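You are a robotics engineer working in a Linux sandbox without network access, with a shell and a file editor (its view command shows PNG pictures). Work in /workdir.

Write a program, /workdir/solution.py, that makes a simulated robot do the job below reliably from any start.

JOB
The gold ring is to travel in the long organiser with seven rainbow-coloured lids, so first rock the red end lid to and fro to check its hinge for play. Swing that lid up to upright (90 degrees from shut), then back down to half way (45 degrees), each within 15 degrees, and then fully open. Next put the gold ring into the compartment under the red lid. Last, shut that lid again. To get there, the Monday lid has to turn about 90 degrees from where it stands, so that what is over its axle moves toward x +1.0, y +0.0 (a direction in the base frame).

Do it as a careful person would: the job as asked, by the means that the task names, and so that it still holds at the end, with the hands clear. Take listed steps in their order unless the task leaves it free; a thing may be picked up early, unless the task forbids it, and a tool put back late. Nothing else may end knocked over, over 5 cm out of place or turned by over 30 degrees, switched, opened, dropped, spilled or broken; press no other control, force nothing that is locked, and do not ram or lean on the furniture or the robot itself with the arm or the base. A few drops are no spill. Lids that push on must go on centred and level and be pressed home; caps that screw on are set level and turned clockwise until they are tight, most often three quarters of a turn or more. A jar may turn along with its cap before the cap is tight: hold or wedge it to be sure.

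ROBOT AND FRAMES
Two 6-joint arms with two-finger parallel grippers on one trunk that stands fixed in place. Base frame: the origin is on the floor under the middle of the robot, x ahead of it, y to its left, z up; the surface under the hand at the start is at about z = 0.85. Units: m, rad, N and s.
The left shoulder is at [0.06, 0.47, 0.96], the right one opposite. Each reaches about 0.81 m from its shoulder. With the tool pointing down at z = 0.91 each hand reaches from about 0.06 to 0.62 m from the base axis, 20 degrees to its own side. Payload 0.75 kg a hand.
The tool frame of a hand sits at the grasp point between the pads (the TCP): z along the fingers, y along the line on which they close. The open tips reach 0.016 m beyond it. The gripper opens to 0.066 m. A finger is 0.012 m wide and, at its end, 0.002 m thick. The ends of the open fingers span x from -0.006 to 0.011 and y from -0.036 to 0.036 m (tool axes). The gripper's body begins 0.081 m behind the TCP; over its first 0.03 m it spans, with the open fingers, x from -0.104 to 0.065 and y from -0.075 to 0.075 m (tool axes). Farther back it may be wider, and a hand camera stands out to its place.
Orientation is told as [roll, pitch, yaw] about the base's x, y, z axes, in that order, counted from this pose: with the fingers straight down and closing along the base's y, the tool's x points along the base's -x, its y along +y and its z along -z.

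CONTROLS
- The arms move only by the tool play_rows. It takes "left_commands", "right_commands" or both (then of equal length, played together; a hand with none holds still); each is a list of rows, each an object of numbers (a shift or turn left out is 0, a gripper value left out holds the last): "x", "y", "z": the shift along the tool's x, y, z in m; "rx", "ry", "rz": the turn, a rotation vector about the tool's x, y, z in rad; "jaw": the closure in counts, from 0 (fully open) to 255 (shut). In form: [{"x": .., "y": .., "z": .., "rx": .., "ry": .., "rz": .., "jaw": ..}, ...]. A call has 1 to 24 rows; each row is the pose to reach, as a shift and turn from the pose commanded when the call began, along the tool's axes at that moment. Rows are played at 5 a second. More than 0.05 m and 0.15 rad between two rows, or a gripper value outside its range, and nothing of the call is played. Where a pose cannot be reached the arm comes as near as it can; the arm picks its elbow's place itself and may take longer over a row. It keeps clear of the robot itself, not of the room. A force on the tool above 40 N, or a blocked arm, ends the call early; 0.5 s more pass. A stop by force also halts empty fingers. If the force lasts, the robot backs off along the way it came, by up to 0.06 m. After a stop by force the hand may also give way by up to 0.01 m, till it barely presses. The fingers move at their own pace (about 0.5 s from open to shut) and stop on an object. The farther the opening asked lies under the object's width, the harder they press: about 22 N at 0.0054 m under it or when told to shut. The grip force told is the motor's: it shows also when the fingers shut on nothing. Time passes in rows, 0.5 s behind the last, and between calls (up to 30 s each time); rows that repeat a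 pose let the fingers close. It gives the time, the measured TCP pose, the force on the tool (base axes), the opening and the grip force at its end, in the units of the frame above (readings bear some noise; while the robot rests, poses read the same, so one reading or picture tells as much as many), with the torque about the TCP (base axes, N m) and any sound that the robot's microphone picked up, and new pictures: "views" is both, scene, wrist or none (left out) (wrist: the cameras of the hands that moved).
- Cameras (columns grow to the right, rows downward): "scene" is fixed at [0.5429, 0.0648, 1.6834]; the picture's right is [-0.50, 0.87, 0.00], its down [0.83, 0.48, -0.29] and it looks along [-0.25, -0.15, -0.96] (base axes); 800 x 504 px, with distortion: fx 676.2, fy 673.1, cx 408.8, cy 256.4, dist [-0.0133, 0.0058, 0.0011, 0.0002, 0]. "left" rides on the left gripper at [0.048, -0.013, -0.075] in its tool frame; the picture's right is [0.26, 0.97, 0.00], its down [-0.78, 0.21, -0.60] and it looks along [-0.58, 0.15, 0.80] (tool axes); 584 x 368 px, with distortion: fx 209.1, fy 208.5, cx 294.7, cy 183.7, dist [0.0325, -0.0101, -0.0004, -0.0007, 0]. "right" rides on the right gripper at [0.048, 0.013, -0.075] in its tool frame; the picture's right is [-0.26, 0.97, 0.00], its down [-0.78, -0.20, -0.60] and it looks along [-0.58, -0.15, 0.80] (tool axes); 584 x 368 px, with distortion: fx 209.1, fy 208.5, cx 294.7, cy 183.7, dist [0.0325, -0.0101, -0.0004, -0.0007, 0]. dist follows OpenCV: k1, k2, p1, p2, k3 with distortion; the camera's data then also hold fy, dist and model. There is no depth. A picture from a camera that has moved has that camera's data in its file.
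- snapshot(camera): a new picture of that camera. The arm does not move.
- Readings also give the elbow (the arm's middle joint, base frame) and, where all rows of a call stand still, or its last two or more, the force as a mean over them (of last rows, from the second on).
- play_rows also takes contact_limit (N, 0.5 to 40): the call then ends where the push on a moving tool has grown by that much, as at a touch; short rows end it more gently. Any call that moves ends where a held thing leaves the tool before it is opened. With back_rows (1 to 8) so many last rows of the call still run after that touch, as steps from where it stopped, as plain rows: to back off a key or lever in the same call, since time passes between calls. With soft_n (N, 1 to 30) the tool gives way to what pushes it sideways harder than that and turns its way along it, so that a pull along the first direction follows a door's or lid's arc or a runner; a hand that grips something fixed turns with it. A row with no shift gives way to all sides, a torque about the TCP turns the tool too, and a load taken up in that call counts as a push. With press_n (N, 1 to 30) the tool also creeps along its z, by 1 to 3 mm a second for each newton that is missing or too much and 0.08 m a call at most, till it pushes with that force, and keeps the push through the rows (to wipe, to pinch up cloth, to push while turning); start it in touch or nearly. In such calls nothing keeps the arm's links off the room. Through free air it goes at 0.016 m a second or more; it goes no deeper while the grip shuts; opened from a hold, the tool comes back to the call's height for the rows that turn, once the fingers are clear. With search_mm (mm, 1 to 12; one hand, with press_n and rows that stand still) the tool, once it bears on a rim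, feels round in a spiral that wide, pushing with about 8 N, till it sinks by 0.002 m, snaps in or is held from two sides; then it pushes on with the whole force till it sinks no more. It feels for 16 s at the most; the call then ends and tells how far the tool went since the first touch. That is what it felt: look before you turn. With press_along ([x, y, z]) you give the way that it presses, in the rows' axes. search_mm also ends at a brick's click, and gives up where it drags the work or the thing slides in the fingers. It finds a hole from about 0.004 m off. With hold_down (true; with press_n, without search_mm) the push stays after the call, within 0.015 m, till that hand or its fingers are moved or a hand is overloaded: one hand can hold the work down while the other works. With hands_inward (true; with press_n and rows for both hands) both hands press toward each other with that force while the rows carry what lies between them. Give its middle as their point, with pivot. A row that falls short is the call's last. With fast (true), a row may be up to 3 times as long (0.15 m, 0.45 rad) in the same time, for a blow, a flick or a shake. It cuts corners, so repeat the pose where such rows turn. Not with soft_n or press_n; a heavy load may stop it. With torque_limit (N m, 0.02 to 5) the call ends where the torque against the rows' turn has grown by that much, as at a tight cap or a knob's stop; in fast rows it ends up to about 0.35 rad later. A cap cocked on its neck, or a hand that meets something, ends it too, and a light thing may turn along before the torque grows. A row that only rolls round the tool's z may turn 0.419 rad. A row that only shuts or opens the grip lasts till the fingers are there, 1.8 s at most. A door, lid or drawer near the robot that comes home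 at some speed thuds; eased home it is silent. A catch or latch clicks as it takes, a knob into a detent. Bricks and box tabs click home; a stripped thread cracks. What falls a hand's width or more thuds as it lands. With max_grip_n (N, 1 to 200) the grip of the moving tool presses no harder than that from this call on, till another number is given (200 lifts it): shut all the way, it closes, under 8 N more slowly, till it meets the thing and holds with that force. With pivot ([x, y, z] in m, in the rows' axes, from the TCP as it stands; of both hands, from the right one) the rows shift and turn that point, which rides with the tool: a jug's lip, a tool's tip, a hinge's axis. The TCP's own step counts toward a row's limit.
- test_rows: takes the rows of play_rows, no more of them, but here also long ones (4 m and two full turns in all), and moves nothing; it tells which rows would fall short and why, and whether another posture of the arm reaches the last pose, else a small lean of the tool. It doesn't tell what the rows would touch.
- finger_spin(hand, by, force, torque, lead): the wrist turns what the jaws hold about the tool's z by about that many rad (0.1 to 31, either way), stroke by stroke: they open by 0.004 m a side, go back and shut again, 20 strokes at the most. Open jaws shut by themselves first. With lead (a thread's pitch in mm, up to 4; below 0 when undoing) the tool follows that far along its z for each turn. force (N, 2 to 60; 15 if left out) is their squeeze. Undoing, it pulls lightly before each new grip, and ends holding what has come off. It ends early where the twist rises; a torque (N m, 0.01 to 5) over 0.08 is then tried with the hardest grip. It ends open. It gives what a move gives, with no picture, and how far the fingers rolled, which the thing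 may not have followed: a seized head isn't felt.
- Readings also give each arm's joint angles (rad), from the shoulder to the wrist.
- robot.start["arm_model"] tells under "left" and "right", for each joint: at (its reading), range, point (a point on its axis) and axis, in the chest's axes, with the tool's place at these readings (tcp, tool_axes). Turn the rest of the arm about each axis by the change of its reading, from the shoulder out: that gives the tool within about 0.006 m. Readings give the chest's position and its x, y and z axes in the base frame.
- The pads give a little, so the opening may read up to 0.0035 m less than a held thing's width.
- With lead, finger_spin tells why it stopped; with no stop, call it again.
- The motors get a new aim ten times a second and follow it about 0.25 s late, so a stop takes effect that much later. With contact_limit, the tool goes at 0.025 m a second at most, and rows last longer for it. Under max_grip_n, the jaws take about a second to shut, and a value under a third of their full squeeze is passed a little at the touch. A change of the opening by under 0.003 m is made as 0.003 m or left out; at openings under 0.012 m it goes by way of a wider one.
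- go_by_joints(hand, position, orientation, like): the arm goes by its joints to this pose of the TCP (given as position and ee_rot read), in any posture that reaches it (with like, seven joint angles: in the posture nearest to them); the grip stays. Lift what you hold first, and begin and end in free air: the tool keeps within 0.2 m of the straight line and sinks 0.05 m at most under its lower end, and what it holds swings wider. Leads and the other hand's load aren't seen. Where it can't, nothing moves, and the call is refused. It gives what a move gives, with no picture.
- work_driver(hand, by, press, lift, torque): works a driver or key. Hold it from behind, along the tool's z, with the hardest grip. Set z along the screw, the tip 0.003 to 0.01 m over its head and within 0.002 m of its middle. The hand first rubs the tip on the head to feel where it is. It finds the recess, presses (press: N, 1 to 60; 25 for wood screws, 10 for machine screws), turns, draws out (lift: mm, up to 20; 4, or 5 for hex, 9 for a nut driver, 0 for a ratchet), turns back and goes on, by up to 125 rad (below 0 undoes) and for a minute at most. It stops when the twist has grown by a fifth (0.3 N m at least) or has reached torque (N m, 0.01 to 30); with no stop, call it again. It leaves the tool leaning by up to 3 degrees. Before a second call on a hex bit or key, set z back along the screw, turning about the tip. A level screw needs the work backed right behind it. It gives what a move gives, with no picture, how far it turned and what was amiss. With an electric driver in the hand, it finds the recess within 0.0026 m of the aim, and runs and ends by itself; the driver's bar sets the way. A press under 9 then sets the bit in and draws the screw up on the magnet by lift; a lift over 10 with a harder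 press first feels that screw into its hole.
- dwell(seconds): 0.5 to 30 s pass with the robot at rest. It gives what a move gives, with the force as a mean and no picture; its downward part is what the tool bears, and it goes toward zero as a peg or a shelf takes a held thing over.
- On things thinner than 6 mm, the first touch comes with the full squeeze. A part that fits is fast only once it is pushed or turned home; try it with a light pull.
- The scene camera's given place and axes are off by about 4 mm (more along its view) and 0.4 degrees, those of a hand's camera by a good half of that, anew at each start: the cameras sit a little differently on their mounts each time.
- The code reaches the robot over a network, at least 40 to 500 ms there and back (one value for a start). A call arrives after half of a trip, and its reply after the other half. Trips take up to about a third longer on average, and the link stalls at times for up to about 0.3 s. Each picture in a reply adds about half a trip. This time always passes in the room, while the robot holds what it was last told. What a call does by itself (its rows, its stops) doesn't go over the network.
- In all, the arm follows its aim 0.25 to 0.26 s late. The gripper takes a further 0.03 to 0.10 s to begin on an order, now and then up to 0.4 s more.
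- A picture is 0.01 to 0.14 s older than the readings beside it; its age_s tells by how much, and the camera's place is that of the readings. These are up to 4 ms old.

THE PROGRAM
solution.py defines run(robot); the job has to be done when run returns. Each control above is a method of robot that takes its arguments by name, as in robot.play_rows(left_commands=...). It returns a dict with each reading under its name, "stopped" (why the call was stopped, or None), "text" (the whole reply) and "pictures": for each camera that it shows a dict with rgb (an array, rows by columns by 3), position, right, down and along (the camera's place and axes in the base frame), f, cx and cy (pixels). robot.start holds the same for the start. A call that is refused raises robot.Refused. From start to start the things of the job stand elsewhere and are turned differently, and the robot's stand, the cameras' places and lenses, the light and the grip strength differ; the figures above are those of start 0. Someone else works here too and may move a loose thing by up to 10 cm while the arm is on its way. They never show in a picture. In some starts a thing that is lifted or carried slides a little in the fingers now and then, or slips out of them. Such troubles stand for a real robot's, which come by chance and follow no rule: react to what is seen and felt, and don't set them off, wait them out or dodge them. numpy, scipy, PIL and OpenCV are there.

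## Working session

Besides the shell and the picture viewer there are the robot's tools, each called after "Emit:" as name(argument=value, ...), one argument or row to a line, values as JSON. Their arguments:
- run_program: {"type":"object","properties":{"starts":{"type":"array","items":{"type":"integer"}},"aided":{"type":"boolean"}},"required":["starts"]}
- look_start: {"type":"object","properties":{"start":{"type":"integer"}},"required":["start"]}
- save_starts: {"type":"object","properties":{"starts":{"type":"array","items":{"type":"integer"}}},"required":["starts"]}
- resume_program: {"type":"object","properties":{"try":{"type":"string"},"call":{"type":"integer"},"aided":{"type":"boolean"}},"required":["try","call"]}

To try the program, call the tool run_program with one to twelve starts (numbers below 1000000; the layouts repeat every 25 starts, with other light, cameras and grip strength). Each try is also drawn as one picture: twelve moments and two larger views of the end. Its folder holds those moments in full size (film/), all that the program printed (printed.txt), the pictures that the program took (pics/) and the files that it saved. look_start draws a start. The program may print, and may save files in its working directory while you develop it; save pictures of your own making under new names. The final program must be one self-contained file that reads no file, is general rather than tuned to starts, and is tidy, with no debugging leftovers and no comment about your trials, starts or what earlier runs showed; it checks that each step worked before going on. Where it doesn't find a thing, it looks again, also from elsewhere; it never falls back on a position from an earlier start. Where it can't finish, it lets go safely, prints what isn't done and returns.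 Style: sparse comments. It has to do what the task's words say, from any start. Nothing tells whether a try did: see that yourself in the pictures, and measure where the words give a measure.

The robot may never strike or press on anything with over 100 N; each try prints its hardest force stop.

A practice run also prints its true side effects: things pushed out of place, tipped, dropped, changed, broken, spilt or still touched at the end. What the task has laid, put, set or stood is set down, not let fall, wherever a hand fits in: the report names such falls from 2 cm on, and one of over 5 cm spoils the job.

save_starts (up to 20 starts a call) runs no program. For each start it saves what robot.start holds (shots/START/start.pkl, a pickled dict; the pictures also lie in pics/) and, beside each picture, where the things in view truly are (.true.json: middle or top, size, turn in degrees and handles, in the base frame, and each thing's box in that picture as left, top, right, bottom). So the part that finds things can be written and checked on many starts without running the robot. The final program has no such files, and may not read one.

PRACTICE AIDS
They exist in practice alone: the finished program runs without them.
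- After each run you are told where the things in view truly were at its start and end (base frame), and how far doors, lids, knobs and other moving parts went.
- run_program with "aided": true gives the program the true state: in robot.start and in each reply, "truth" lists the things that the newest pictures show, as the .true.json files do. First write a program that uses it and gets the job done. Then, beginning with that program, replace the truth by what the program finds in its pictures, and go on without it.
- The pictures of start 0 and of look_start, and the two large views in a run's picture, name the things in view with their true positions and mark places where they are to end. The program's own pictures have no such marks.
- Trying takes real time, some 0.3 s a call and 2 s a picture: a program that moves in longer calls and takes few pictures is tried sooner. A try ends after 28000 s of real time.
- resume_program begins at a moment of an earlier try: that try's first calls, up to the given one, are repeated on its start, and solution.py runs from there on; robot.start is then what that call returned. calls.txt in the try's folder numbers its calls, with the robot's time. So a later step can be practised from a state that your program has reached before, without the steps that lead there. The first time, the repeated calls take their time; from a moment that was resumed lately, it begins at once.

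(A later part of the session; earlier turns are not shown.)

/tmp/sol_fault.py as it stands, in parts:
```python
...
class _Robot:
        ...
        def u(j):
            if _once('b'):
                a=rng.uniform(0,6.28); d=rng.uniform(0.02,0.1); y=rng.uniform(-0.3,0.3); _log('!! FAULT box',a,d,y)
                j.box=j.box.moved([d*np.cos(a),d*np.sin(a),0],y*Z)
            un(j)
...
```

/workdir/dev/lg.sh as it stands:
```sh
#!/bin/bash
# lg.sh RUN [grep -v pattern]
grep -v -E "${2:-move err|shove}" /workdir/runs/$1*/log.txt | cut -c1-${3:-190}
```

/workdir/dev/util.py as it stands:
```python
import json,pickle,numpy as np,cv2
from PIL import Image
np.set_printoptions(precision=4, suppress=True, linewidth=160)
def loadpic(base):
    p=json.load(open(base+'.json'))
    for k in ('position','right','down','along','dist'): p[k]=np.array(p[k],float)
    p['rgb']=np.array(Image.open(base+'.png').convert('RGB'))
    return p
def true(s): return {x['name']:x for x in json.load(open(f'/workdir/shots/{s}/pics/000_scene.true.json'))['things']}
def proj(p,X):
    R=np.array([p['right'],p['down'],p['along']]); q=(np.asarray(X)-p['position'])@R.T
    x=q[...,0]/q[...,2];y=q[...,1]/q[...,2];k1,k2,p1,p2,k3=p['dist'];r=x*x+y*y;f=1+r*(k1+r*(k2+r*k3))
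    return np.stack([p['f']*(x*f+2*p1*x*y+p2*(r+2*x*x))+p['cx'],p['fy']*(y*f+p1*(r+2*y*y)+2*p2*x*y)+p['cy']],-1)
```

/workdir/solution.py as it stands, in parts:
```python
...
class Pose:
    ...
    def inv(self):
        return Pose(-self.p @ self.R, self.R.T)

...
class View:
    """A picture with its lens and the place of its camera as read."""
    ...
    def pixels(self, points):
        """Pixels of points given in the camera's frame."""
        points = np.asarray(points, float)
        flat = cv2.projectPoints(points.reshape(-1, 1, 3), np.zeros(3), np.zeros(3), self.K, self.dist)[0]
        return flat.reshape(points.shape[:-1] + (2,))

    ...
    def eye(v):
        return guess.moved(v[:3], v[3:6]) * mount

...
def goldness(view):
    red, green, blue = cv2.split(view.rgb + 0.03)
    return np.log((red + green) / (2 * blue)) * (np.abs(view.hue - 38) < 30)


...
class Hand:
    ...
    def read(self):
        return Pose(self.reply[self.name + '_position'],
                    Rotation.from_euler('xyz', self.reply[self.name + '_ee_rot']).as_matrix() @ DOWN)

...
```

Emit:
run_program(
  starts=[1000,1001,1002,1003,1004,1005,1006,1007,1008,1009,1010,1011],
)

```text
start 1000: the program ran to its end; ended at 179 s after 117 calls; force stops 0; side effects: none; picture: runs/031_start1000/film.png
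truly, at the start (base frame, m): Monday lid middle [0.477, -0.036, 0.876], turned to -0.0 degrees (shut 0.0, open 120.0); gold ring middle [0.465, 0.117, 0.853], turned 36.0 degrees; Monday compartment top [0.48, -0.036, 0.853], turned -90.0 degrees; Wednesday lid middle [0.477, -0.105, 0.876], turned to -0.0 degrees (shut 0.0, open 120.0); Thursday lid middle [0.477, -0.14, 0.876], turned to -0.0 degrees (shut 0.0, open 120.0); Tuesday lid middle [0.477, -0.071, 0.876], turned to -0.0 degrees (shut 0.0, open 120.0); travel bottle cap middle [0.61, 0.18, 0.968], turned -80.0 degrees; Friday lid middle [0.477, -0.175, 0.876], turned to -0.0 degrees (shut 0.0, open 120.0); Saturday lid middle [0.477, -0.209, 0.876], turned to -0.0 degrees (shut 0.0, open 120.0); weekly pill organiser middle [0.48, -0.14, 0.862], turned -90.0 degrees; Sunday lid middle [0.477, -0.244, 0.876], turned to -0.0 degrees (shut 0.0, open 120.0); travel bottle middle [0.61, 0.18, 0.911], turned -80.0 degrees; mixing cup middle [0.6, 0.07, 0.885], turned -90.0 degrees; measuring jug middle [0.63, 0.33, 0.922], turned 110.0 degrees; hand wash bottle pump middle [0.715, 0.08, 1.009], slid to -0.0 (shut 0.0, open 0.012); lavender oil bottle cap middle [0.73, 0.18, 0.963], turned -90.0 degrees
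truly, at the end (base frame, m): Monday lid middle [0.481, -0.035, 0.876], turned to -0.0 degrees (shut 0.0, open 120.0); Monday compartment top [0.484, -0.035, 0.853], turned -91.0 degrees; Sunday lid middle [0.478, -0.243, 0.876], turned to -0.0 degrees (shut 0.0, open 120.0); Saturday lid middle [0.479, -0.208, 0.876], turned to -0.0 degrees (shut 0.0, open 120.0); Friday lid middle [0.479, -0.173, 0.876], turned to -0.0 degrees (shut 0.0, open 120.0); Thursday lid middle [0.479, -0.139, 0.876], turned to -0.0 degrees (shut 0.0, open 120.0); weekly pill organiser middle [0.483, -0.139, 0.862], turned -91.0 degrees; Wednesday lid middle [0.48, -0.104, 0.876], turned to -0.0 degrees (shut 0.0, open 120.0); Tuesday lid middle [0.48, -0.07, 0.876], turned to -0.0 degrees (shut 0.0, open 120.0); travel bottle middle [0.61, 0.18, 0.911], turned -80.0 degrees; sponge middle [0.62, -0.36, 0.866]
truly, parts that move: Monday lid turns from 0 (shut) to 120 (open) degrees: -0 at the start, -0 to 120 on the way, -0 at the end; Wednesday lid turns from 0 (shut) to 120 (open) degrees: -0 at the start, -0 to -0 on the way, -0 at the end; Thursday lid turns from 0 (shut) to 120 (open) degrees: -0 at the start, -0 to -0 on the way, -0 at the end; Tuesday lid turns from 0 (shut) to 120 (open) degrees: -0 at the start, -0 to -0 on the way, -0 at the end; Friday lid turns from 0 (shut) to 120 (open) degrees: -0 at the start, -0 to -0 on the way, -0 at the end; Saturday lid turns from 0 (shut) to 120 (open) degrees: -0 at the start, -0 to -0 on the way, -0 at the end; Sunday lid turns from 0 (shut) to 120 (open) degrees: -0 at the start, -0 to -0 on the way, -0 at the end; hand wash bottle pump slides from 0 (shut) to 12 (open) mm: -0 at the start, -0 to -0 on the way, -0 at the end
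Done.

start 1001: the program ran to its end; ended at 205 s after 124 calls; force stops 0; side effects: none; picture: runs/031_start1001/film.png
truly, at the start (base frame, m): Monday lid middle [0.477, -0.036, 0.876], turned to -0.0 degrees (shut 0.0, open 120.0); gold ring middle [0.454, 0.111, 0.853], turned 168.0 degrees; Monday compartment top [0.48, -0.036, 0.853], turned -90.0 degrees; Friday lid middle [0.477, -0.175, 0.876], turned to -0.0 degrees (shut 0.0, open 120.0); Saturday lid middle [0.477, -0.209, 0.876], turned to -0.0 degrees (shut 0.0, open 120.0); Thursday lid middle [0.477, -0.14, 0.876], turned to -0.0 degrees (shut 0.0, open 120.0); Sunday lid middle [0.477, -0.244, 0.876], turned to -0.0 degrees (shut 0.0, open 120.0); Wednesday lid middle [0.477, -0.106, 0.876], turned to -0.0 degrees (shut 0.0, open 120.0); weekly pill organiser middle [0.48, -0.14, 0.862], turned -90.0 degrees; Tuesday lid middle [0.477, -0.071, 0.876], turned to -0.0 degrees (shut 0.0, open 120.0); travel bottle cap middle [0.61, 0.18, 0.968], turned -80.0 degrees; mixing cup middle [0.6, 0.07, 0.885], turned -90.0 degrees; travel bottle middle [0.61, 0.18, 0.911], turned -80.0 degrees; sponge middle [0.62, -0.36, 0.866]; hand wash bottle pump middle [0.715, 0.08, 1.009], slid to -0.0 (shut 0.0, open 0.012)
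truly, at the end (base frame, m): Monday lid middle [0.479, -0.032, 0.876], turned to -0.0 degrees (shut 0.0, open 120.0); Monday compartment top [0.482, -0.032, 0.853], turned -90.0 degrees; Sunday lid middle [0.477, -0.239, 0.876], turned to -0.0 degrees (shut 0.0, open 120.0); Saturday lid middle [0.477, -0.205, 0.876], turned to -0.0 degrees (shut 0.0, open 120.0); Friday lid middle [0.478, -0.17, 0.876], turned to -0.0 degrees (shut 0.0, open 120.0); Thursday lid middle [0.478, -0.136, 0.876], turned to -0.0 degrees (shut 0.0, open 120.0); weekly pill organiser middle [0.481, -0.136, 0.862], turned -90.0 degrees; Wednesday lid middle [0.478, -0.101, 0.876], turned to -0.0 degrees (shut 0.0, open 120.0); Tuesday lid middle [0.478, -0.066, 0.876], turned to -0.0 degrees (shut 0.0, open 120.0); travel bottle cap middle [0.61, 0.18, 0.968], turned -80.0 degrees; travel bottle middle [0.61, 0.18, 0.911], turned -80.0 degrees; measuring jug middle [0.63, 0.33, 0.922], turned 110.0 degrees
truly, parts that move: Monday lid turns from 0 (shut) to 120 (open) degrees: -0 at the start, -0 to 120 on the way, -0 at the end; Friday lid turns from 0 (shut) to 120 (open) degrees: -0 at the start, -0 to -0 on the way, -0 at the end; Saturday lid turns from 0 (shut) to 120 (open) degrees: -0 at the start, -0 to -0 on the way, -0 at the end; Thursday lid turns from 0 (shut) to 120 (open) degrees: -0 at the start, -0 to -0 on the way, -0 at the end; Sunday lid turns from 0 (shut) to 120 (open) degrees: -0 at the start, -0 to -0 on the way, -0 at the end; Wednesday lid turns from 0 (shut) to 120 (open) degrees: -0 at the start, -0 to -0 on the way, -0 at the end; Tuesday lid turns from 0 (shut) to 120 (open) degrees: -0 at the start, -0 to -0 on the way, -0 at the end; hand wash bottle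 pump slides from 0 (shut) to 12 (open) mm: -0 at the start, -0 to -0 on the way, -0 at the end
Done.

start 1002: the program ran to its end; ended at 199 s after 113 calls; force stops 0; side effects: none; picture: runs/031_start1002/film.png
truly, at the start (base frame, m): Monday lid middle [0.527, -0.036, 0.876], turned to -0.0 degrees (shut 0.0, open 120.0); gold ring middle [0.426, 0.054, 0.853], turned -67.0 degrees; Monday compartment top [0.53, -0.036, 0.853], turned -90.0 degrees; Friday lid middle [0.527, -0.175, 0.876], turned to -0.0 degrees (shut 0.0, open 120.0); Thursday lid middle [0.527, -0.14, 0.876], turned to -0.0 degrees (shut 0.0, open 120.0); Saturday lid middle [0.527, -0.209, 0.876], turned to -0.0 degrees (shut 0.0, open 120.0); Wednesday lid middle [0.527, -0.106, 0.876], turned to -0.0 degrees (shut 0.0, open 120.0); Sunday lid middle [0.527, -0.244, 0.876], turned to -0.0 degrees (shut 0.0, open 120.0); weekly pill organiser middle [0.53, -0.14, 0.862], turned -90.0 degrees; Tuesday lid middle [0.527, -0.071, 0.876], turned to -0.0 degrees (shut 0.0, open 120.0); travel bottle cap middle [0.66, 0.18, 0.968], turned -80.0 degrees; mixing cup middle [0.65, 0.07, 0.885], turned -90.0 degrees; travel bottle middle [0.66, 0.18, 0.911], turned -80.0 degrees; sponge middle [0.67, -0.36, 0.866]
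truly, at the end (base frame, m): Monday lid middle [0.528, -0.033, 0.876], turned to -0.0 degrees (shut 0.0, open 120.0); Monday compartment top [0.531, -0.033, 0.853], turned -91.0 degrees; Sunday lid middle [0.526, -0.241, 0.876], turned to -0.0 degrees (shut 0.0, open 120.0); Saturday lid middle [0.527, -0.206, 0.876], turned to -0.0 degrees (shut 0.0, open 120.0); Friday lid middle [0.527, -0.171, 0.876], turned to -0.0 degrees (shut 0.0, open 120.0); Thursday lid middle [0.527, -0.137, 0.876], turned to -0.0 degrees (shut 0.0, open 120.0); weekly pill organiser middle [0.53, -0.137, 0.862], turned -91.0 degrees; Wednesday lid middle [0.527, -0.102, 0.876], turned to -0.0 degrees (shut 0.0, open 120.0); Tuesday lid middle [0.528, -0.068, 0.876], turned to -0.0 degrees (shut 0.0, open 120.0); travel bottle cap middle [0.66, 0.18, 0.968], turned -80.0 degrees
truly, parts that move: Monday lid turns from 0 (shut) to 120 (open) degrees: -0 at the start, -0 to 120 on the way, -0 at the end; Friday lid turns from 0 (shut) to 120 (open) degrees: -0 at the start, -0 to -0 on the way, -0 at the end; Thursday lid turns from 0 (shut) to 120 (open) degrees: -0 at the start, -0 to -0 on the way, -0 at the end; Saturday lid turns from 0 (shut) to 120 (open) degrees: -0 at the start, -0 to -0 on the way, -0 at the end; Wednesday lid turns from 0 (shut) to 120 (open) degrees: -0 at the start, -0 to -0 on the way, -0 at the end; Sunday lid turns from 0 (shut) to 120 (open) degrees: -0 at the start, -0 to -0 on the way, -0 at the end; Tuesday lid turns from 0 (shut) to 120 (open) degrees: -0 at the start, -0 to -0 on the way, -0 at the end; hand wash bottle pump slides from 0 (shut) to 12 (open) mm: -0 at the start, -0 to -0 on the way, -0 at the end
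Done.

start 1003: the program ran to its end; ended at 158 s after 114 calls; force stops 0; side effects: none; picture: runs/031_start1003/film.png
truly, at the start (base frame, m): Monday lid middle [0.527, -0.036, 0.876], turned to -0.0 degrees (shut 0.0, open 120.0); gold ring middle [0.348, -0.086, 0.853], turned 65.0 degrees; Monday compartment top [0.53, -0.036, 0.853], turned -90.0 degrees; Friday lid middle [0.527, -0.175, 0.876], turned to -0.0 degrees (shut 0.0, open 120.0); Saturday lid middle [0.527, -0.209, 0.876], turned to -0.0 degrees (shut 0.0, open 120.0); Thursday lid middle [0.527, -0.14, 0.876], turned to -0.0 degrees (shut 0.0, open 120.0); Sunday lid middle [0.527, -0.244, 0.876], turned to -0.0 degrees (shut 0.0, open 120.0); Wednesday lid middle [0.527, -0.105, 0.876], turned to -0.0 degrees (shut 0.0, open 120.0); weekly pill organiser middle [0.53, -0.14, 0.862], turned -90.0 degrees; Tuesday lid middle [0.527, -0.071, 0.876], turned to -0.0 degrees (shut 0.0, open 120.0); travel bottle cap middle [0.66, 0.18, 0.968], turned -80.0 degrees; mixing cup middle [0.65, 0.07, 0.885], turned -90.0 degrees; travel bottle middle [0.66, 0.18, 0.911], turned -80.0 degrees
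truly, at the end (base frame, m): Monday lid middle [0.529, -0.031, 0.876], turned to -0.0 degrees (shut 0.0, open 120.0); Monday compartment top [0.532, -0.031, 0.853], turned -91.0 degrees; Sunday lid middle [0.526, -0.238, 0.876], turned to -0.0 degrees (shut 0.0, open 120.0); Saturday lid middle [0.527, -0.203, 0.876], turned to -0.0 degrees (shut 0.0, open 120.0); Friday lid middle [0.527, -0.169, 0.876], turned to -0.0 degrees (shut 0.0, open 120.0); Thursday lid middle [0.528, -0.134, 0.876], turned to -0.0 degrees (shut 0.0, open 120.0); weekly pill organiser middle [0.531, -0.134, 0.862], turned -91.0 degrees; Wednesday lid middle [0.528, -0.1, 0.876], turned to -0.0 degrees (shut 0.0, open 120.0); Tuesday lid middle [0.529, -0.065, 0.876], turned to -0.0 degrees (shut 0.0, open 120.0); travel bottle cap middle [0.66, 0.18, 0.968], turned -80.0 degrees
truly, parts that move: Monday lid turns from 0 (shut) to 120 (open) degrees: -0 at the start, -0 to 120 on the way, -0 at the end; Friday lid turns from 0 (shut) to 120 (open) degrees: -0 at the start, -0 to -0 on the way, -0 at the end; Saturday lid turns from 0 (shut) to 120 (open) degrees: -0 at the start, -0 to -0 on the way, -0 at the end; Thursday lid turns from 0 (shut) to 120 (open) degrees: -0 at the start, -0 to -0 on the way, -0 at the end; Sunday lid turns from 0 (shut) to 120 (open) degrees: -0 at the start, -0 to -0 on the way, -0 at the end; Wednesday lid turns from 0 (shut) to 120 (open) degrees: -0 at the start, -0 to -0 on the way, -0 at the end; Tuesday lid turns from 0 (shut) to 120 (open) degrees: -0 at the start, -0 to -0 on the way, -0 at the end
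Done.

start 1004: the program ran to its end; ended at 163 s after 127 calls; force stops 0; side effects: none; picture: runs/031_start1004/film.png
truly, at the start (base frame, m): Monday lid middle [0.477, -0.036, 0.876], turned to -0.0 degrees (shut 0.0, open 120.0); gold ring middle [0.3, -0.036, 0.853], turned 22.0 degrees; Monday compartment top [0.48, -0.036, 0.853], turned -90.0 degrees; Thursday lid middle [0.477, -0.14, 0.876], turned to -0.0 degrees (shut 0.0, open 120.0); Friday lid middle [0.477, -0.175, 0.876], turned to -0.0 degrees (shut 0.0, open 120.0); Wednesday lid middle [0.477, -0.105, 0.876], turned to -0.0 degrees (shut 0.0, open 120.0); Saturday lid middle [0.477, -0.209, 0.876], turned to -0.0 degrees (shut 0.0, open 120.0); Tuesday lid middle [0.477, -0.071, 0.876], turned to -0.0 degrees (shut 0.0, open 120.0); weekly pill organiser middle [0.48, -0.14, 0.862], turned -90.0 degrees; Sunday lid middle [0.477, -0.244, 0.876], turned to -0.0 degrees (shut 0.0, open 120.0); travel bottle cap middle [0.61, 0.18, 0.968], turned -80.0 degrees; mixing cup middle [0.6, 0.07, 0.885], turned -90.0 degrees; travel bottle middle [0.61, 0.18, 0.911], turned -80.0 degrees; sponge middle [0.62, -0.36, 0.866]; vitamin caplet middle [0.693, -0.095, 0.857], turned -90.0 degrees; vitamin caplet middle [0.693, -0.07, 0.857], turned -90.0 degrees
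truly, at the end (base frame, m): Monday lid middle [0.487, -0.03, 0.876], turned to -0.0 degrees (shut 0.0, open 120.0); Monday compartment top [0.49, -0.03, 0.853], turned -92.0 degrees; Sunday lid middle [0.479, -0.237, 0.876], turned to -0.0 degrees (shut 0.0, open 120.0); Saturday lid middle [0.481, -0.203, 0.876], turned to -0.0 degrees (shut 0.0, open 120.0); Friday lid middle [0.482, -0.168, 0.876], turned to -0.0 degrees (shut 0.0, open 120.0); Thursday lid middle [0.483, -0.134, 0.876], turned to -0.0 degrees (shut 0.0, open 120.0); weekly pill organiser middle [0.486, -0.134, 0.862], turned -92.0 degrees; Wednesday lid middle [0.484, -0.099, 0.876], turned to -0.0 degrees (shut 0.0, open 120.0); Tuesday lid middle [0.486, -0.065, 0.876], turned to -0.0 degrees (shut 0.0, open 120.0); travel bottle cap middle [0.61, 0.18, 0.968], turned -80.0 degrees; measuring jug middle [0.63, 0.33, 0.922], turned 110.0 degrees; travel bottle middle [0.61, 0.18, 0.911], turned -80.0 degrees; sponge middle [0.62, -0.36, 0.866]
truly, parts that move: Monday lid turns from 0 (shut) to 120 (open) degrees: -0 at the start, -0 to 120 on the way, -0 at the end; Thursday lid turns from 0 (shut) to 120 (open) degrees: -0 at the start, -0 to -0 on the way, -0 at the end; Friday lid turns from 0 (shut) to 120 (open) degrees: -0 at the start, -0 to -0 on the way, -0 at the end; Wednesday lid turns from 0 (shut) to 120 (open) degrees: -0 at the start, -0 to -0 on the way, -0 at the end; Saturday lid turns from 0 (shut) to 120 (open) degrees: -0 at the start, -0 to -0 on the way, -0 at the end; Tuesday lid turns from 0 (shut) to 120 (open) degrees: -0 at the start, -0 to -0 on the way, -0 at the end; Sunday lid turns from 0 (shut) to 120 (open) degrees: -0 at the start, -0 to -0 on the way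, -0 at the end
Done.

start 1005: the program ran to its end; ended at 167 s after 113 calls; force stops 0; side effects: none; picture: runs/031_start1005/film.png
truly, at the start (base frame, m): Monday lid middle [0.477, -0.036, 0.876], turned to -0.0 degrees (shut 0.0, open 120.0); gold ring middle [0.384, 0.015, 0.853], turned -107.0 degrees; Monday compartment top [0.48, -0.036, 0.853], turned -90.0 degrees; Friday lid middle [0.477, -0.175, 0.876], turned to -0.0 degrees (shut 0.0, open 120.0); Saturday lid middle [0.477, -0.209, 0.876], turned to -0.0 degrees (shut 0.0, open 120.0); Thursday lid middle [0.477, -0.14, 0.876], turned to -0.0 degrees (shut 0.0, open 120.0); Sunday lid middle [0.477, -0.244, 0.876], turned to -0.0 degrees (shut 0.0, open 120.0); Wednesday lid middle [0.477, -0.106, 0.876], turned to -0.0 degrees (shut 0.0, open 120.0); Tuesday lid middle [0.477, -0.071, 0.876], turned to -0.0 degrees (shut 0.0, open 120.0); weekly pill organiser middle [0.48, -0.14, 0.862], turned -90.0 degrees; travel bottle cap middle [0.61, 0.18, 0.968], turned -80.0 degrees; mixing cup middle [0.6, 0.07, 0.885], turned -90.0 degrees; travel bottle middle [0.61, 0.18, 0.911], turned -80.0 degrees; hand wash bottle pump middle [0.715, 0.08, 1.009], slid to -0.0 (shut 0.0, open 0.012); sponge middle [0.62, -0.36, 0.866]
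truly, at the end (base frame, m): Monday lid middle [0.521, -0.031, 0.897], turned to 120.0 degrees (shut 0.0, open 120.0); gold ring middle [0.384, 0.015, 0.853], turned -107.0 degrees; Monday compartment top [0.483, -0.031, 0.853], turned -91.0 degrees; Sunday lid middle [0.476, -0.238, 0.876], turned to -0.0 degrees (shut 0.0, open 120.0); Saturday lid middle [0.477, -0.203, 0.876], turned to -0.0 degrees (shut 0.0, open 120.0); Friday lid middle [0.477, -0.169, 0.876], turned to -0.0 degrees (shut 0.0, open 120.0); Thursday lid middle [0.478, -0.134, 0.876], turned to -0.0 degrees (shut 0.0, open 120.0); weekly pill organiser middle [0.481, -0.134, 0.862], turned -91.0 degrees; Wednesday lid middle [0.478, -0.1, 0.876], turned to -0.0 degrees (shut 0.0, open 120.0); Tuesday lid middle [0.479, -0.065, 0.876], turned to -0.0 degrees (shut 0.0, open 120.0); travel bottle cap middle [0.61, 0.18, 0.968], turned -80.0 degrees; travel bottle middle [0.61, 0.18, 0.911], turned -80.0 degrees; measuring jug middle [0.63, 0.33, 0.922], turned 110.0 degrees; sponge middle [0.62, -0.36, 0.866]
truly, parts that move: Monday lid turns from 0 (shut) to 120 (open) degrees: -0 at the start, -0 to 120 on the way, 120 at the end; Friday lid turns from 0 (shut) to 120 (open) degrees: -0 at the start, -0 to -0 on the way, -0 at the end; Saturday lid turns from 0 (shut) to 120 (open) degrees: -0 at the start, -0 to -0 on the way, -0 at the end; Thursday lid turns from 0 (shut) to 120 (open) degrees: -0 at the start, -0 to -0 on the way, -0 at the end; Sunday lid turns from 0 (shut) to 120 (open) degrees: -0 at the start, -0 to -0 on the way, -0 at the end; Wednesday lid turns from 0 (shut) to 120 (open) degrees: -0 at the start, -0 to -0 on the way, -0 at the end; Tuesday lid turns from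 0 (shut) to 120 (open) degrees: -0 at the start, -0 to -0 on the way, -0 at the end; hand wash bottle pump slides from 0 (shut) to 12 (open) mm: -0 at the start, -0 to -0 on the way, -0 at the end
Setback while putting the ring in: the ring is not where it was.
Setback while putting the ring in: the ring is not where it was.
Setback while putting the ring in: the ring is not where it was.
Setback while putting the ring in: the ring is not where it was.
Setback while putting the ring in: the ring is not where it was.
Not done: putting the ring in, shutting the lid.

start 1006: the program ran to its end; ended at 195 s after 133 calls; force stops 0; side effects: none; picture: runs/031_start1006/film.png
truly, at the start (base frame, m): Monday lid middle [0.427, -0.086, 0.876], turned to -0.0 degrees (shut 0.0, open 120.0); gold ring middle [0.48, -0.049, 0.853], turned 118.0 degrees; Monday compartment top [0.43, -0.086, 0.853], turned -90.0 degrees; Friday lid middle [0.427, -0.225, 0.876], turned to -0.0 degrees (shut 0.0, open 120.0); Saturday lid middle [0.427, -0.259, 0.876], turned to -0.0 degrees (shut 0.0, open 120.0); Thursday lid middle [0.427, -0.19, 0.876], turned to -0.0 degrees (shut 0.0, open 120.0); Sunday lid middle [0.427, -0.294, 0.876], turned to -0.0 degrees (shut 0.0, open 120.0); Wednesday lid middle [0.427, -0.155, 0.876], turned to -0.0 degrees (shut 0.0, open 120.0); weekly pill organiser middle [0.43, -0.19, 0.862], turned -90.0 degrees; Tuesday lid middle [0.427, -0.121, 0.876], turned to -0.0 degrees (shut 0.0, open 120.0); travel bottle cap middle [0.56, 0.13, 0.968], turned -80.0 degrees; mixing cup middle [0.55, 0.02, 0.885], turned -90.0 degrees; travel bottle middle [0.56, 0.13, 0.911], turned -80.0 degrees; sponge middle [0.57,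 -0.41, 0.866]; vitamin caplet middle [0.643, -0.145, 0.857], turned -90.0 degrees; vitamin caplet middle [0.643, -0.12, 0.857], turned -90.0 degrees
truly, at the end (base frame, m): Monday lid middle [0.434, -0.082, 0.876], turned to -0.0 degrees (shut 0.0, open 120.0); gold ring middle [0.439, -0.082, 0.856], turned 114.0 degrees; Monday compartment top [0.437, -0.082, 0.853], turned -92.0 degrees; Sunday lid middle [0.429, -0.289, 0.876], turned to -0.0 degrees (shut 0.0, open 120.0); Saturday lid middle [0.43, -0.255, 0.876], turned to -0.0 degrees (shut 0.0, open 120.0); Friday lid middle [0.431, -0.22, 0.876], turned to -0.0 degrees (shut 0.0, open 120.0); Thursday lid middle [0.431, -0.185, 0.876], turned to -0.0 degrees (shut 0.0, open 120.0); weekly pill organiser middle [0.435, -0.186, 0.862], turned -92.0 degrees; Wednesday lid middle [0.432, -0.151, 0.876], turned to -0.0 degrees (shut 0.0, open 120.0); Tuesday lid middle [0.433, -0.116, 0.876], turned to -0.0 degrees (shut 0.0, open 120.0); travel bottle cap middle [0.56, 0.13, 0.968], turned -80.0 degrees; measuring jug middle [0.58, 0.28, 0.922], turned 110.0 degrees; travel bottle middle [0.56, 0.13, 0.911], turned -80.0 degrees; sponge middle [0.57, -0.41, 0.866]; mixing cup middle [0.55, 0.02, 0.885], turned -90.0 degrees
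truly, parts that move: Monday lid turns from 0 (shut) to 120 (open) degrees: -0 at the start, -0 to 120 on the way, -0 at the end; Friday lid turns from 0 (shut) to 120 (open) degrees: -0 at the start, -0 to -0 on the way, -0 at the end; Saturday lid turns from 0 (shut) to 120 (open) degrees: -0 at the start, -0 to -0 on the way, -0 at the end; Thursday lid turns from 0 (shut) to 120 (open) degrees: -0 at the start, -0 to -0 on the way, -0 at the end; Sunday lid turns from 0 (shut) to 120 (open) degrees: -0 at the start, -0 to -0 on the way, -0 at the end; Wednesday lid turns from 0 (shut) to 120 (open) degrees: -0 at the start, -0 to -0 on the way, -0 at the end; Tuesday lid turns from 0 (shut) to 120 (open) degrees: -0 at the start, -0 to -0 on the way, -0 at the end; hand wash bottle pump slides from 0 (shut) to 12 (open) mm: -0 at the start, -0 to -0 on the way, -0 at the end
Done.

start 1007: the program ran to its end; ended at 189 s after 116 calls; force stops 0; side effects: none; picture: runs/031_start1007/film.png
truly, at the start (base frame, m): Monday lid middle [0.477, -0.036, 0.876], turned to -0.0 degrees (shut 0.0, open 120.0); gold ring middle [0.31, -0.05, 0.853], turned -75.0 degrees; Monday compartment top [0.48, -0.036, 0.853], turned -90.0 degrees; Thursday lid middle [0.477, -0.14, 0.876], turned to -0.0 degrees (shut 0.0, open 120.0); Friday lid middle [0.477, -0.175, 0.876], turned to -0.0 degrees (shut 0.0, open 120.0); Wednesday lid middle [0.477, -0.105, 0.876], turned to -0.0 degrees (shut 0.0, open 120.0); Saturday lid middle [0.477, -0.209, 0.876], turned to -0.0 degrees (shut 0.0, open 120.0); Tuesday lid middle [0.477, -0.071, 0.876], turned to -0.0 degrees (shut 0.0, open 120.0); weekly pill organiser middle [0.48, -0.14, 0.862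], turned -90.0 degrees; Sunday lid middle [0.477, -0.244, 0.876], turned to -0.0 degrees (shut 0.0, open 120.0); travel bottle cap middle [0.61, 0.18, 0.968], turned -80.0 degrees; mixing cup middle [0.6, 0.07, 0.885], turned -90.0 degrees; travel bottle middle [0.61, 0.18, 0.911], turned -80.0 degrees; sponge middle [0.62, -0.36, 0.866]; vitamin caplet middle [0.693, -0.095, 0.857], turned -90.0 degrees; vitamin caplet middle [0.693, -0.07, 0.857], turned -90.0 degrees
truly, at the end (base frame, m): Monday lid middle [0.481, -0.035, 0.876], turned to -0.0 degrees (shut 0.0, open 120.0); gold ring middle [0.487, -0.034, 0.856], turned -71.0 degrees; Monday compartment top [0.484, -0.035, 0.853], turned -91.0 degrees; Sunday lid middle [0.476, -0.242, 0.876], turned to -0.0 degrees (shut 0.0, open 120.0); Saturday lid middle [0.477, -0.208, 0.876], turned to -0.0 degrees (shut 0.0, open 120.0); Friday lid middle [0.478, -0.173, 0.876], turned to -0.0 degrees (shut 0.0, open 120.0); Thursday lid middle [0.478, -0.138, 0.876], turned to -0.0 degrees (shut 0.0, open 120.0); weekly pill organiser middle [0.482, -0.138, 0.862], turned -91.0 degrees; Wednesday lid middle [0.479, -0.104, 0.876], turned to -0.0 degrees (shut 0.0, open 120.0); Tuesday lid middle [0.48, -0.069, 0.876], turned to -0.0 degrees (shut 0.0, open 120.0); measuring jug middle [0.63, 0.33, 0.922], turned 110.0 degrees; travel bottle middle [0.61, 0.18, 0.911], turned -80.0 degrees; sponge middle [0.62, -0.36, 0.866]
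truly, parts that move: Monday lid turns from 0 (shut) to 120 (open) degrees: -0 at the start, -0 to 120 on the way, -0 at the end; Thursday lid turns from 0 (shut) to 120 (open) degrees: -0 at the start, -0 to -0 on the way, -0 at the end; Friday lid turns from 0 (shut) to 120 (open) degrees: -0 at the start, -0 to -0 on the way, -0 at the end; Wednesday lid turns from 0 (shut) to 120 (open) degrees: -0 at the start, -0 to -0 on the way, -0 at the end; Saturday lid turns from 0 (shut) to 120 (open) degrees: -0 at the start, -0 to -0 on the way, -0 at the end; Tuesday lid turns from 0 (shut) to 120 (open) degrees: -0 at the start, -0 to -0 on the way, -0 at the end; Sunday lid turns from 0 (shut) to 120 (open) degrees: -0 at the start, -0 to -0 on the way, -0 at the end; hand wash bottle pump slides from 0 (shut) to 12 (open) mm: -0 at the start, -0 to -0 on the way, -0 at the end
Done.

start 1008: the program ran to its end; ended at 168 s after 112 calls; force stops 0; side effects: none; picture: runs/031_start1008/film.png
truly, at the start (base frame, m): Monday lid middle [0.477, 0.014, 0.876], turned to -0.0 degrees (shut 0.0, open 120.0); gold ring middle [0.409, 0.124, 0.853], turned -99.0 degrees; Monday compartment top [0.48, 0.014, 0.853], turned -90.0 degrees; Thursday lid middle [0.477, -0.09, 0.876], turned to -0.0 degrees (shut 0.0, open 120.0); Wednesday lid middle [0.477, -0.056, 0.876], turned to -0.0 degrees (shut 0.0, open 120.0); Friday lid middle [0.477, -0.125, 0.876], turned to -0.0 degrees (shut 0.0, open 120.0); Tuesday lid middle [0.477, -0.021, 0.876], turned to -0.0 degrees (shut 0.0, open 120.0); Saturday lid middle [0.477, -0.159, 0.876], turned to -0.0 degrees (shut 0.0, open 120.0); weekly pill organiser middle [0.48, -0.09, 0.862],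 turned -90.0 degrees; Sunday lid middle [0.477, -0.194, 0.876], turned to -0.0 degrees (shut 0.0, open 120.0); travel bottle cap middle [0.61, 0.23, 0.968], turned -80.0 degrees; mixing cup middle [0.6, 0.12, 0.885], turned -90.0 degrees; travel bottle middle [0.61, 0.23, 0.911], turned -80.0 degrees; hand wash bottle pump middle [0.715, 0.13, 1.009], slid to -0.0 (shut 0.0, open 0.012); measuring jug middle [0.63, 0.38, 0.922], turned 110.0 degrees; hand wash bottle middle [0.72, 0.13, 0.917], turned -90.0 degrees
truly, at the end (base frame, m): Monday lid middle [0.481, 0.016, 0.876], turned to -0.0 degrees (shut 0.0, open 120.0); Monday compartment top [0.485, 0.016, 0.853], turned -91.0 degrees; Sunday lid middle [0.479, -0.191, 0.876], turned to -0.0 degrees (shut 0.0, open 120.0); Saturday lid middle [0.479, -0.157, 0.876], turned to -0.0 degrees (shut 0.0, open 120.0); Friday lid middle [0.48, -0.122, 0.876], turned to -0.0 degrees (shut 0.0, open 120.0); Thursday lid middle [0.48, -0.088, 0.876], turned to -0.0 degrees (shut 0.0, open 120.0); weekly pill organiser middle [0.483, -0.088, 0.862], turned -91.0 degrees; travel bottle cap middle [0.61, 0.23, 0.968], turned -80.0 degrees; Wednesday lid middle [0.48, -0.053, 0.876], turned to -0.0 degrees (shut 0.0, open 120.0); travel bottle middle [0.61, 0.23, 0.911], turned -80.0 degrees; Tuesday lid middle [0.481, -0.019, 0.876], turned to -0.0 degrees (shut 0.0, open 120.0); measuring jug middle [0.63, 0.38, 0.922], turned 110.0 degrees; mixing cup middle [0.6, 0.12, 0.885], turned -90.0 degrees
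truly, parts that move: Monday lid turns from 0 (shut) to 120 (open) degrees: -0 at the start, -0 to 120 on the way, -0 at the end; Thursday lid turns from 0 (shut) to 120 (open) degrees: -0 at the start, -0 to -0 on the way, -0 at the end; Wednesday lid turns from 0 (shut) to 120 (open) degrees: -0 at the start, -0 to -0 on the way, -0 at the end; Friday lid turns from 0 (shut) to 120 (open) degrees: -0 at the start, -0 to -0 on the way, -0 at the end; Tuesday lid turns from 0 (shut) to 120 (open) degrees: -0 at the start, -0 to -0 on the way, -0 at the end; Saturday lid turns from 0 (shut) to 120 (open) degrees: -0 at the start, -0 to -0 on the way, -0 at the end; Sunday lid turns from 0 (shut) to 120 (open) degrees: -0 at the start, -0 to -0 on the way, -0 at the end; hand wash bottle pump slides from 0 (shut) to 12 (open) mm: -0 at the start, -0 to -0 on the way, -0 at the end
Done.

start 1009: the program ran to its end; ended at 167 s after 116 calls; force stops 0; side effects: none; picture: runs/031_start1009/film.png
truly, at the start (base frame, m): Monday lid middle [0.477, -0.036, 0.876], turned to -0.0 degrees (shut 0.0, open 120.0); gold ring middle [0.425, 0.129, 0.853], turned 107.0 degrees; Monday compartment top [0.48, -0.036, 0.853], turned -90.0 degrees; Thursday lid middle [0.477, -0.14, 0.876], turned to -0.0 degrees (shut 0.0, open 120.0); Friday lid middle [0.477, -0.175, 0.876], turned to -0.0 degrees (shut 0.0, open 120.0); Wednesday lid middle [0.477, -0.105, 0.876], turned to -0.0 degrees (shut 0.0, open 120.0); Saturday lid middle [0.477, -0.209, 0.876], turned to -0.0 degrees (shut 0.0, open 120.0); Tuesday lid middle [0.477, -0.071, 0.876], turned to -0.0 degrees (shut 0.0, open 120.0); Sunday lid middle [0.477, -0.244, 0.876], turned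 to -0.0 degrees (shut 0.0, open 120.0); weekly pill organiser middle [0.48, -0.14, 0.862], turned -90.0 degrees; travel bottle cap middle [0.61, 0.18, 0.968], turned -80.0 degrees; travel bottle middle [0.61, 0.18, 0.911], turned -80.0 degrees; mixing cup middle [0.6, 0.07, 0.885], turned -90.0 degrees; measuring jug middle [0.63, 0.33, 0.922], turned 110.0 degrees; hand wash bottle pump middle [0.715, 0.08, 1.009], slid to -0.0 (shut 0.0, open 0.012); sponge middle [0.62, -0.36, 0.866]
truly, at the end (base frame, m): Monday lid middle [0.483, -0.034, 0.876], turned to -0.0 degrees (shut 0.0, open 120.0); Monday compartment top [0.486, -0.034, 0.853], turned -91.0 degrees; Sunday lid middle [0.48, -0.242, 0.876], turned to -0.0 degrees (shut 0.0, open 120.0); Saturday lid middle [0.48, -0.207, 0.876], turned to -0.0 degrees (shut 0.0, open 120.0); Friday lid middle [0.481, -0.173, 0.876], turned to -0.0 degrees (shut 0.0, open 120.0); Thursday lid middle [0.481, -0.138, 0.876], turned to -0.0 degrees (shut 0.0, open 120.0); weekly pill organiser middle [0.484, -0.138, 0.862], turned -91.0 degrees; Wednesday lid middle [0.482, -0.103, 0.876], turned to -0.0 degrees (shut 0.0, open 120.0); Tuesday lid middle [0.482, -0.069, 0.876], turned to -0.0 degrees (shut 0.0, open 120.0); travel bottle cap middle [0.61, 0.18, 0.968], turned -80.0 degrees; measuring jug middle [0.63, 0.33, 0.922], turned 110.0 degrees; travel bottle middle [0.61, 0.18, 0.911], turned -80.0 degrees; sponge middle [0.62, -0.36, 0.866]
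truly, parts that move: Monday lid turns from 0 (shut) to 120 (open) degrees: -0 at the start, -0 to 120 on the way, -0 at the end; Thursday lid turns from 0 (shut) to 120 (open) degrees: -0 at the start, -0 to -0 on the way, -0 at the end; Friday lid turns from 0 (shut) to 120 (open) degrees: -0 at the start, -0 to -0 on the way, -0 at the end; Wednesday lid turns from 0 (shut) to 120 (open) degrees: -0 at the start, -0 to -0 on the way, -0 at the end; Saturday lid turns from 0 (shut) to 120 (open) degrees: -0 at the start, -0 to -0 on the way, -0 at the end; Tuesday lid turns from 0 (shut) to 120 (open) degrees: -0 at the start, -0 to -0 on the way, -0 at the end; Sunday lid turns from 0 (shut) to 120 (open) degrees: -0 at the start, -0 to -0 on the way, -0 at the end; hand wash bottle pump slides from 0 (shut) to 12 (open) mm: -0 at the start, -0 to -0 on the way, -0 at the end
Done.

start 1010: the program ran to its end; ended at 159 s after 122 calls; force stops 0; side effects: none; picture: runs/031_start1010/film.png
truly, at the start (base frame, m): Monday lid middle [0.527, -0.036, 0.876], turned to -0.0 degrees (shut 0.0, open 120.0); gold ring middle [0.358, -0.117, 0.853], turned -150.0 degrees; Monday compartment top [0.53, -0.036, 0.853], turned -90.0 degrees; Friday lid middle [0.527, -0.175, 0.876], turned to -0.0 degrees (shut 0.0, open 120.0); Thursday lid middle [0.527, -0.14, 0.876], turned to -0.0 degrees (shut 0.0, open 120.0); Saturday lid middle [0.527, -0.209, 0.876], turned to -0.0 degrees (shut 0.0, open 120.0); Wednesday lid middle [0.527, -0.105, 0.876], turned to -0.0 degrees (shut 0.0, open 120.0); Sunday lid middle [0.527, -0.244, 0.876], turned to -0.0 degrees (shut 0.0, open 120.0); weekly pill organiser middle [0.53, -0.14, 0.862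], turned -90.0 degrees; Tuesday lid middle [0.527, -0.071, 0.876], turned to -0.0 degrees (shut 0.0, open 120.0); travel bottle cap middle [0.66, 0.18, 0.968], turned -80.0 degrees; mixing cup middle [0.65, 0.07, 0.885], turned -90.0 degrees; travel bottle middle [0.66, 0.18, 0.911], turned -80.0 degrees
truly, at the end (base frame, m): Monday lid middle [0.529, -0.031, 0.876], turned to -0.0 degrees (shut 0.0, open 120.0); Monday compartment top [0.532, -0.031, 0.853], turned -91.0 degrees; Sunday lid middle [0.526, -0.239, 0.876], turned to -0.0 degrees (shut 0.0, open 120.0); Saturday lid middle [0.526, -0.204, 0.876], turned to -0.0 degrees (shut 0.0, open 120.0); Friday lid middle [0.527, -0.17, 0.876], turned to -0.0 degrees (shut 0.0, open 120.0); Thursday lid middle [0.527, -0.135, 0.876], turned to -0.0 degrees (shut 0.0, open 120.0); weekly pill organiser middle [0.531, -0.135, 0.862], turned -91.0 degrees; Wednesday lid middle [0.528, -0.1, 0.876], turned to -0.0 degrees (shut 0.0, open 120.0); Tuesday lid middle [0.528, -0.066, 0.876], turned to -0.0 degrees (shut 0.0, open 120.0); travel bottle cap middle [0.66, 0.18, 0.968], turned -80.0 degrees
truly, parts that move: Monday lid turns from 0 (shut) to 120 (open) degrees: -0 at the start, -0 to 120 on the way, -0 at the end; Friday lid turns from 0 (shut) to 120 (open) degrees: -0 at the start, -0 to -0 on the way, -0 at the end; Thursday lid turns from 0 (shut) to 120 (open) degrees: -0 at the start, -0 to -0 on the way, -0 at the end; Saturday lid turns from 0 (shut) to 120 (open) degrees: -0 at the start, -0 to -0 on the way, -0 at the end; Wednesday lid turns from 0 (shut) to 120 (open) degrees: -0 at the start, -0 to -0 on the way, -0 at the end; Sunday lid turns from 0 (shut) to 120 (open) degrees: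 -0 at the start, -0 to -0 on the way, -0 at the end; Tuesday lid turns from 0 (shut) to 120 (open) degrees: -0 at the start, -0 to -0 on the way, -0 at the end
Done.

start 1011: the program ran to its end; ended at 214 s after 115 calls; force stops 0; side effects: none; picture: runs/031_start1011/film.png
truly, at the start (base frame, m): Monday lid middle [0.477, -0.086, 0.876], turned to -0.0 degrees (shut 0.0, open 120.0); gold ring middle [0.384, -0.096, 0.853], turned -163.0 degrees; Monday compartment top [0.48, -0.086, 0.853], turned -90.0 degrees; Thursday lid middle [0.477, -0.19, 0.876], turned to -0.0 degrees (shut 0.0, open 120.0); Friday lid middle [0.477, -0.225, 0.876], turned to -0.0 degrees (shut 0.0, open 120.0); Wednesday lid middle [0.477, -0.155, 0.876], turned to -0.0 degrees (shut 0.0, open 120.0); Saturday lid middle [0.477, -0.259, 0.876], turned to -0.0 degrees (shut 0.0, open 120.0); Tuesday lid middle [0.477, -0.121, 0.876], turned to -0.0 degrees (shut 0.0, open 120.0); Sunday lid middle [0.477, -0.294, 0.876], turned to -0.0 degrees (shut 0.0, open 120.0); weekly pill organiser middle [0.48, -0.19, 0.862], turned -90.0 degrees; travel bottle cap middle [0.61, 0.13, 0.968], turned -80.0 degrees; mixing cup middle [0.6, 0.02, 0.885], turned -90.0 degrees; travel bottle middle [0.61, 0.13, 0.911], turned -80.0 degrees; measuring jug middle [0.63, 0.28, 0.922], turned 110.0 degrees; hand wash bottle pump middle [0.715, 0.03, 1.009], slid to -0.0 (shut 0.0, open 0.012)
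truly, at the end (base frame, m): Monday lid middle [0.483, -0.08, 0.876], turned to -0.0 degrees (shut 0.0, open 120.0); gold ring middle [0.488, -0.079, 0.856], turned -160.0 degrees; Monday compartment top [0.486, -0.08, 0.853], turned -91.0 degrees; Sunday lid middle [0.48, -0.288, 0.876], turned to -0.0 degrees (shut 0.0, open 120.0); Saturday lid middle [0.48, -0.253, 0.876], turned to -0.0 degrees (shut 0.0, open 120.0); Friday lid middle [0.481, -0.218, 0.876], turned to -0.0 degrees (shut 0.0, open 120.0); Thursday lid middle [0.481, -0.184, 0.876], turned to -0.0 degrees (shut 0.0, open 120.0); weekly pill organiser middle [0.484, -0.184, 0.862], turned -91.0 degrees; Wednesday lid middle [0.482, -0.149, 0.876], turned to -0.0 degrees (shut 0.0, open 120.0); Tuesday lid middle [0.482, -0.115, 0.876], turned to -0.0 degrees (shut 0.0, open 120.0); measuring jug middle [0.63, 0.28, 0.922], turned 110.0 degrees; travel bottle cap middle [0.61, 0.13, 0.968], turned -80.0 degrees; silver ring middle [0.61, 0.422, 0.857], turned -90.0 degrees; travel bottle middle [0.61, 0.13, 0.911], turned -80.0 degrees; sponge middle [0.62, -0.41, 0.866]
truly, parts that move: Monday lid turns from 0 (shut) to 120 (open) degrees: -0 at the start, -0 to 120 on the way, -0 at the end; Thursday lid turns from 0 (shut) to 120 (open) degrees: -0 at the start, -0 to -0 on the way, -0 at the end; Friday lid turns from 0 (shut) to 120 (open) degrees: -0 at the start, -0 to -0 on the way, -0 at the end; Wednesday lid turns from 0 (shut) to 120 (open) degrees: -0 at the start, -0 to -0 on the way, -0 at the end; Saturday lid turns from 0 (shut) to 120 (open) degrees: -0 at the start, -0 to -0 on the way, -0 at the end; Tuesday lid turns from 0 (shut) to 120 (open) degrees: -0 at the start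, -0 to -0 on the way, -0 at the end; Sunday lid turns from 0 (shut) to 120 (open) degrees: -0 at the start, -0 to -0 on the way, -0 at the end; hand wash bottle pump slides from 0 (shut) to 12 (open) mm: -0 at the start, -0 to -0 on the way, -0 at the end
Done.
```

```bash
cd /workdir; python3 dev/sm.py 031; dev/lg.sh 031_start1005 | tail -50; ls runs/031_start1005/pics | grep png | tail -22 | tr '\n' ' '
```

```text
1000 ll popF 24 homeF 17l Fmax 29 el 1.12 ['m90.0', 'm44.8', 'm118.1']   clicks 1 [] Done.
1001 ll popF 23 homeF 14l Fmax 34 el 1.01 ['m92.7', 'm46.4', 'm117.6']   clicks 1 [] Done.
1002 rr popF 17 homeF 14r Fmax 35 el 1.06 ['m88.0', 'm44.5', 'm117.6']   clicks 1 [] Done.
1003 rr popF 19 homeF 14r Fmax 35 el 1.07 ['m89.1', 'm47.7', 'm118.4']   clicks 1 [] Done.
1004 rr popF 23 homeF 23r Fmax 32 el 1.08 ['m88.2', 'm44.8', 'm116.5']   clicks 1 [] Done.
1005 rlllll popF 19 homeF 0 Fmax 31 el 1.36 ['m89.0', 'm43.9', 'm117.5']   clicks 0 ['[79] ring None ', '[79] !! SETBACK the ring is not where it was', '[87] ring None ', '[87] !! SETBACK the ring is not where it was', '[95] ring None ', '[95] !! SETBACK the ring is not where it was', '[103] ring None ', '[103] !! SETBACK the ring is not where it was', '[111] ring None ', '[111] !! SETBACK the ring is not where it was'] Not done: putting the ring in, shutting the lid.
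1006 nrr popF 17 homeF 14l Fmax 31 el 1.00 ['m90.6', 'm49.0', 'm117.1']   clicks 1 [] Done.
1007 rr popF 16 homeF 16l Fmax 32 el 1.10 ['m89.4', 'm44.9', 'm117.1']   clicks 1 [] Done.
1008 ll popF 20 homeF 13l Fmax 32 el 1.17 ['m91.3', 'm47.7', 'm117.1']   clicks 1 [] Done.
1009 ll popF 16 homeF 15l Fmax 28 el 0.99 ['m91.2', 'm46.1', 'm117.7']   clicks 1 [] Done.
1010 rr popF 23 homeF 24r Fmax 34 el 1.10 ['m89.9', 'm45.0', 'm117.7']   clicks 1 [] Done.
1011 rr popF 14 homeF 22r Fmax 29 el 1.10 ['m88.9', 'm47.7', 'm116.9']   clicks 1 [] Done.
[46]    r grip 0.0 -> 0.0
[48] look d [22.4  2.6 -1.5] [-0.4  1.6 -0.2] ang 49.9 
[50] look d [ 0.6  0.9 -0.2] [-1.4  0.3 -0.7] ang 50.0 
[50] == swing [1, 88, 6]
[58] look d [-0.  -1.2  0. ] [ 0.2 -0.1 -0. ] ang 89.0 
[58] == swing [-1, 45, 7]
[64] look d [ 0.5 -0.7  0. ] [ 0.3 -0.4 -0.2] ang 44.1 
[65]    r grip 0.0 -> 0.0
[67] look d [-0.5 -0.2 -0.1] [ 0.2 -0.4  0.2] ang 43.9 
[67] == swing [1, 120, 4]
[74] look d [-0.9 -2.8 -0.2] [-0.2  0.4  0.5] ang 117.5 
[76] find_ring in well? False 
[76] find_ring (array([378.8,  17.7, 853. ]), 0.21) 
[76] plan left take [  8.9 -33.  -94. ] put [ 19.9 -61.1 -76.6] ring in box [-124.    44.7  -21. ]
[76] == take_ring ['left']
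[78]    l grip 66.0 -> 65.9
[79] ring None 
[79] !! SETBACK the ring is not where it was
[79] == survey []
[83] find_ring in well? False 
[83] find_ring (array([378.8,  17.7, 853. ]), 0.21) 
[83] plan left take [  8.9 -33.  -94. ] put [ 19.9 -61.1 -76.6] ring in box [-124.    44.7  -21. ]
[83] == take_ring ['left']
[86]    l grip 66.0 -> 65.9
[87] ring None 
[87] !! SETBACK the ring is not where it was
[87] == survey []
[91] find_ring in well? False 
[91] find_ring (array([378.8,  17.7, 853. ]), 0.21) 
[91] plan left take [  8.9 -33.  -94. ] put [ 19.9 -61.1 -76.6] ring in box [-124.    44.7  -21. ]
[91] == take_ring ['left']
[94]    l grip 66.0 -> 65.9
[95] ring None 
[95] !! SETBACK the ring is not where it was
[95] == survey []
[99] find_ring in well? False 
[99] find_ring (array([378.8,  17.7, 853. ]), 0.21) 
[99] plan left take [  8.9 -33.  -94. ] put [ 19.9 -61.1 -76.6] ring in box [-124.    44.8  -21. ]
[99] == take_ring ['left']
[102]    l grip 66.0 -> 65.9
[103] ring None 
[103] !! SETBACK the ring is not where it was
[103] == survey []
[107] find_ring in well? False 
[107] find_ring (array([378.8,  17.7, 853. ]), 0.21) 
[107] plan left take [  8.9 -33.  -94. ] put [ 19.9 -61.1 -76.6] ring in box [-124.    44.7  -21. ]
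[107] == take_ring ['left']
[110]    l grip 66.0 -> 65.9
[111] ring None 
[111] !! SETBACK the ring is not where it was
027_left.png 050_left.png 056_right.png 058_right.png 068_right.png 076_right.png 079_right.png 088_right.png 091_scene.png 095_left.png 099_scene.png 100_scene.png 105_left.png 109_scene.png 110_scene.png 115_left.png 119_scene.png 120_scene.png 125_left.png 128_scene.png 129_scene.png 134_left.png 
```

View /workdir/runs/031_start1005/pics/095_left.png

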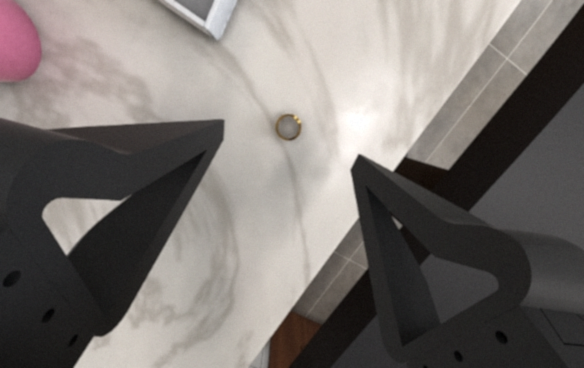

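```bash
cd /workdir; cat > dev/k1.py <<'E'
import sys; sys.path.insert(0,'/workdir/dev')
from util import *
src=open('/workdir/solution.py').read().split('import pickle, sys, traceback')[0]; exec(src)
L=[l for l in pickle.load(open('/workdir/runs/031_start1005/looks.pkl','rb')) if l['kind']=='ring']
rows=[]
for l in L[:3]:
    v=View(l['pic']); eye=Pose(*l['eye']); u=v.pixels(eye.inv()(l['guess'])).astype(int)
    g=goldness(v); sl=(slice(u[1]-35,u[1]+35),slice(u[0]-35,u[0]+35))
    mask = cv2.morphologyEx((g > 0.3).astype(np.uint8), cv2.MORPH_CLOSE, np.ones((5, 5), np.uint8))
    ims=[l['pic']['rgb'][...,::-1][sl],np.dstack([np.clip(g*400,0,255).astype(np.uint8)[sl]]*3),np.dstack([mask[sl]*255]*3),np.dstack([v.dark[sl].astype(np.uint8)*255]*3)]
    rows.append(np.hstack([cv2.resize(np.ascontiguousarray(i),None,fx=4,fy=4,interpolation=cv2.INTER_NEAREST) for i in ims]))
    print(u,cv2.connectedComponentsWithStats(mask[sl].copy())[2])
cv2.imwrite('/workdir/pics/v.png',np.vstack(rows))
E
python3 dev/k1.py
```

```text
[286 128] [[   0    0   70   70 4868]
 [  28   23    5    4    7]
 [  41   23    8    9   23]
 [  26   31    1    1    1]
 [  25   33    1    1    1]]
[285 128] [[   0    0   70   70 4860]
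 [  25   23    6    8   10]
 [  41   22    8   10   25]
 [  26   39    3    4    5]]
[287 126] [[   0    0   70   70 4866]
 [  27   24    5    6   11]
 [  42   24    7    9   21]
 [  26   31    1    1    1]
 [  46   42    1    1    1]]
```

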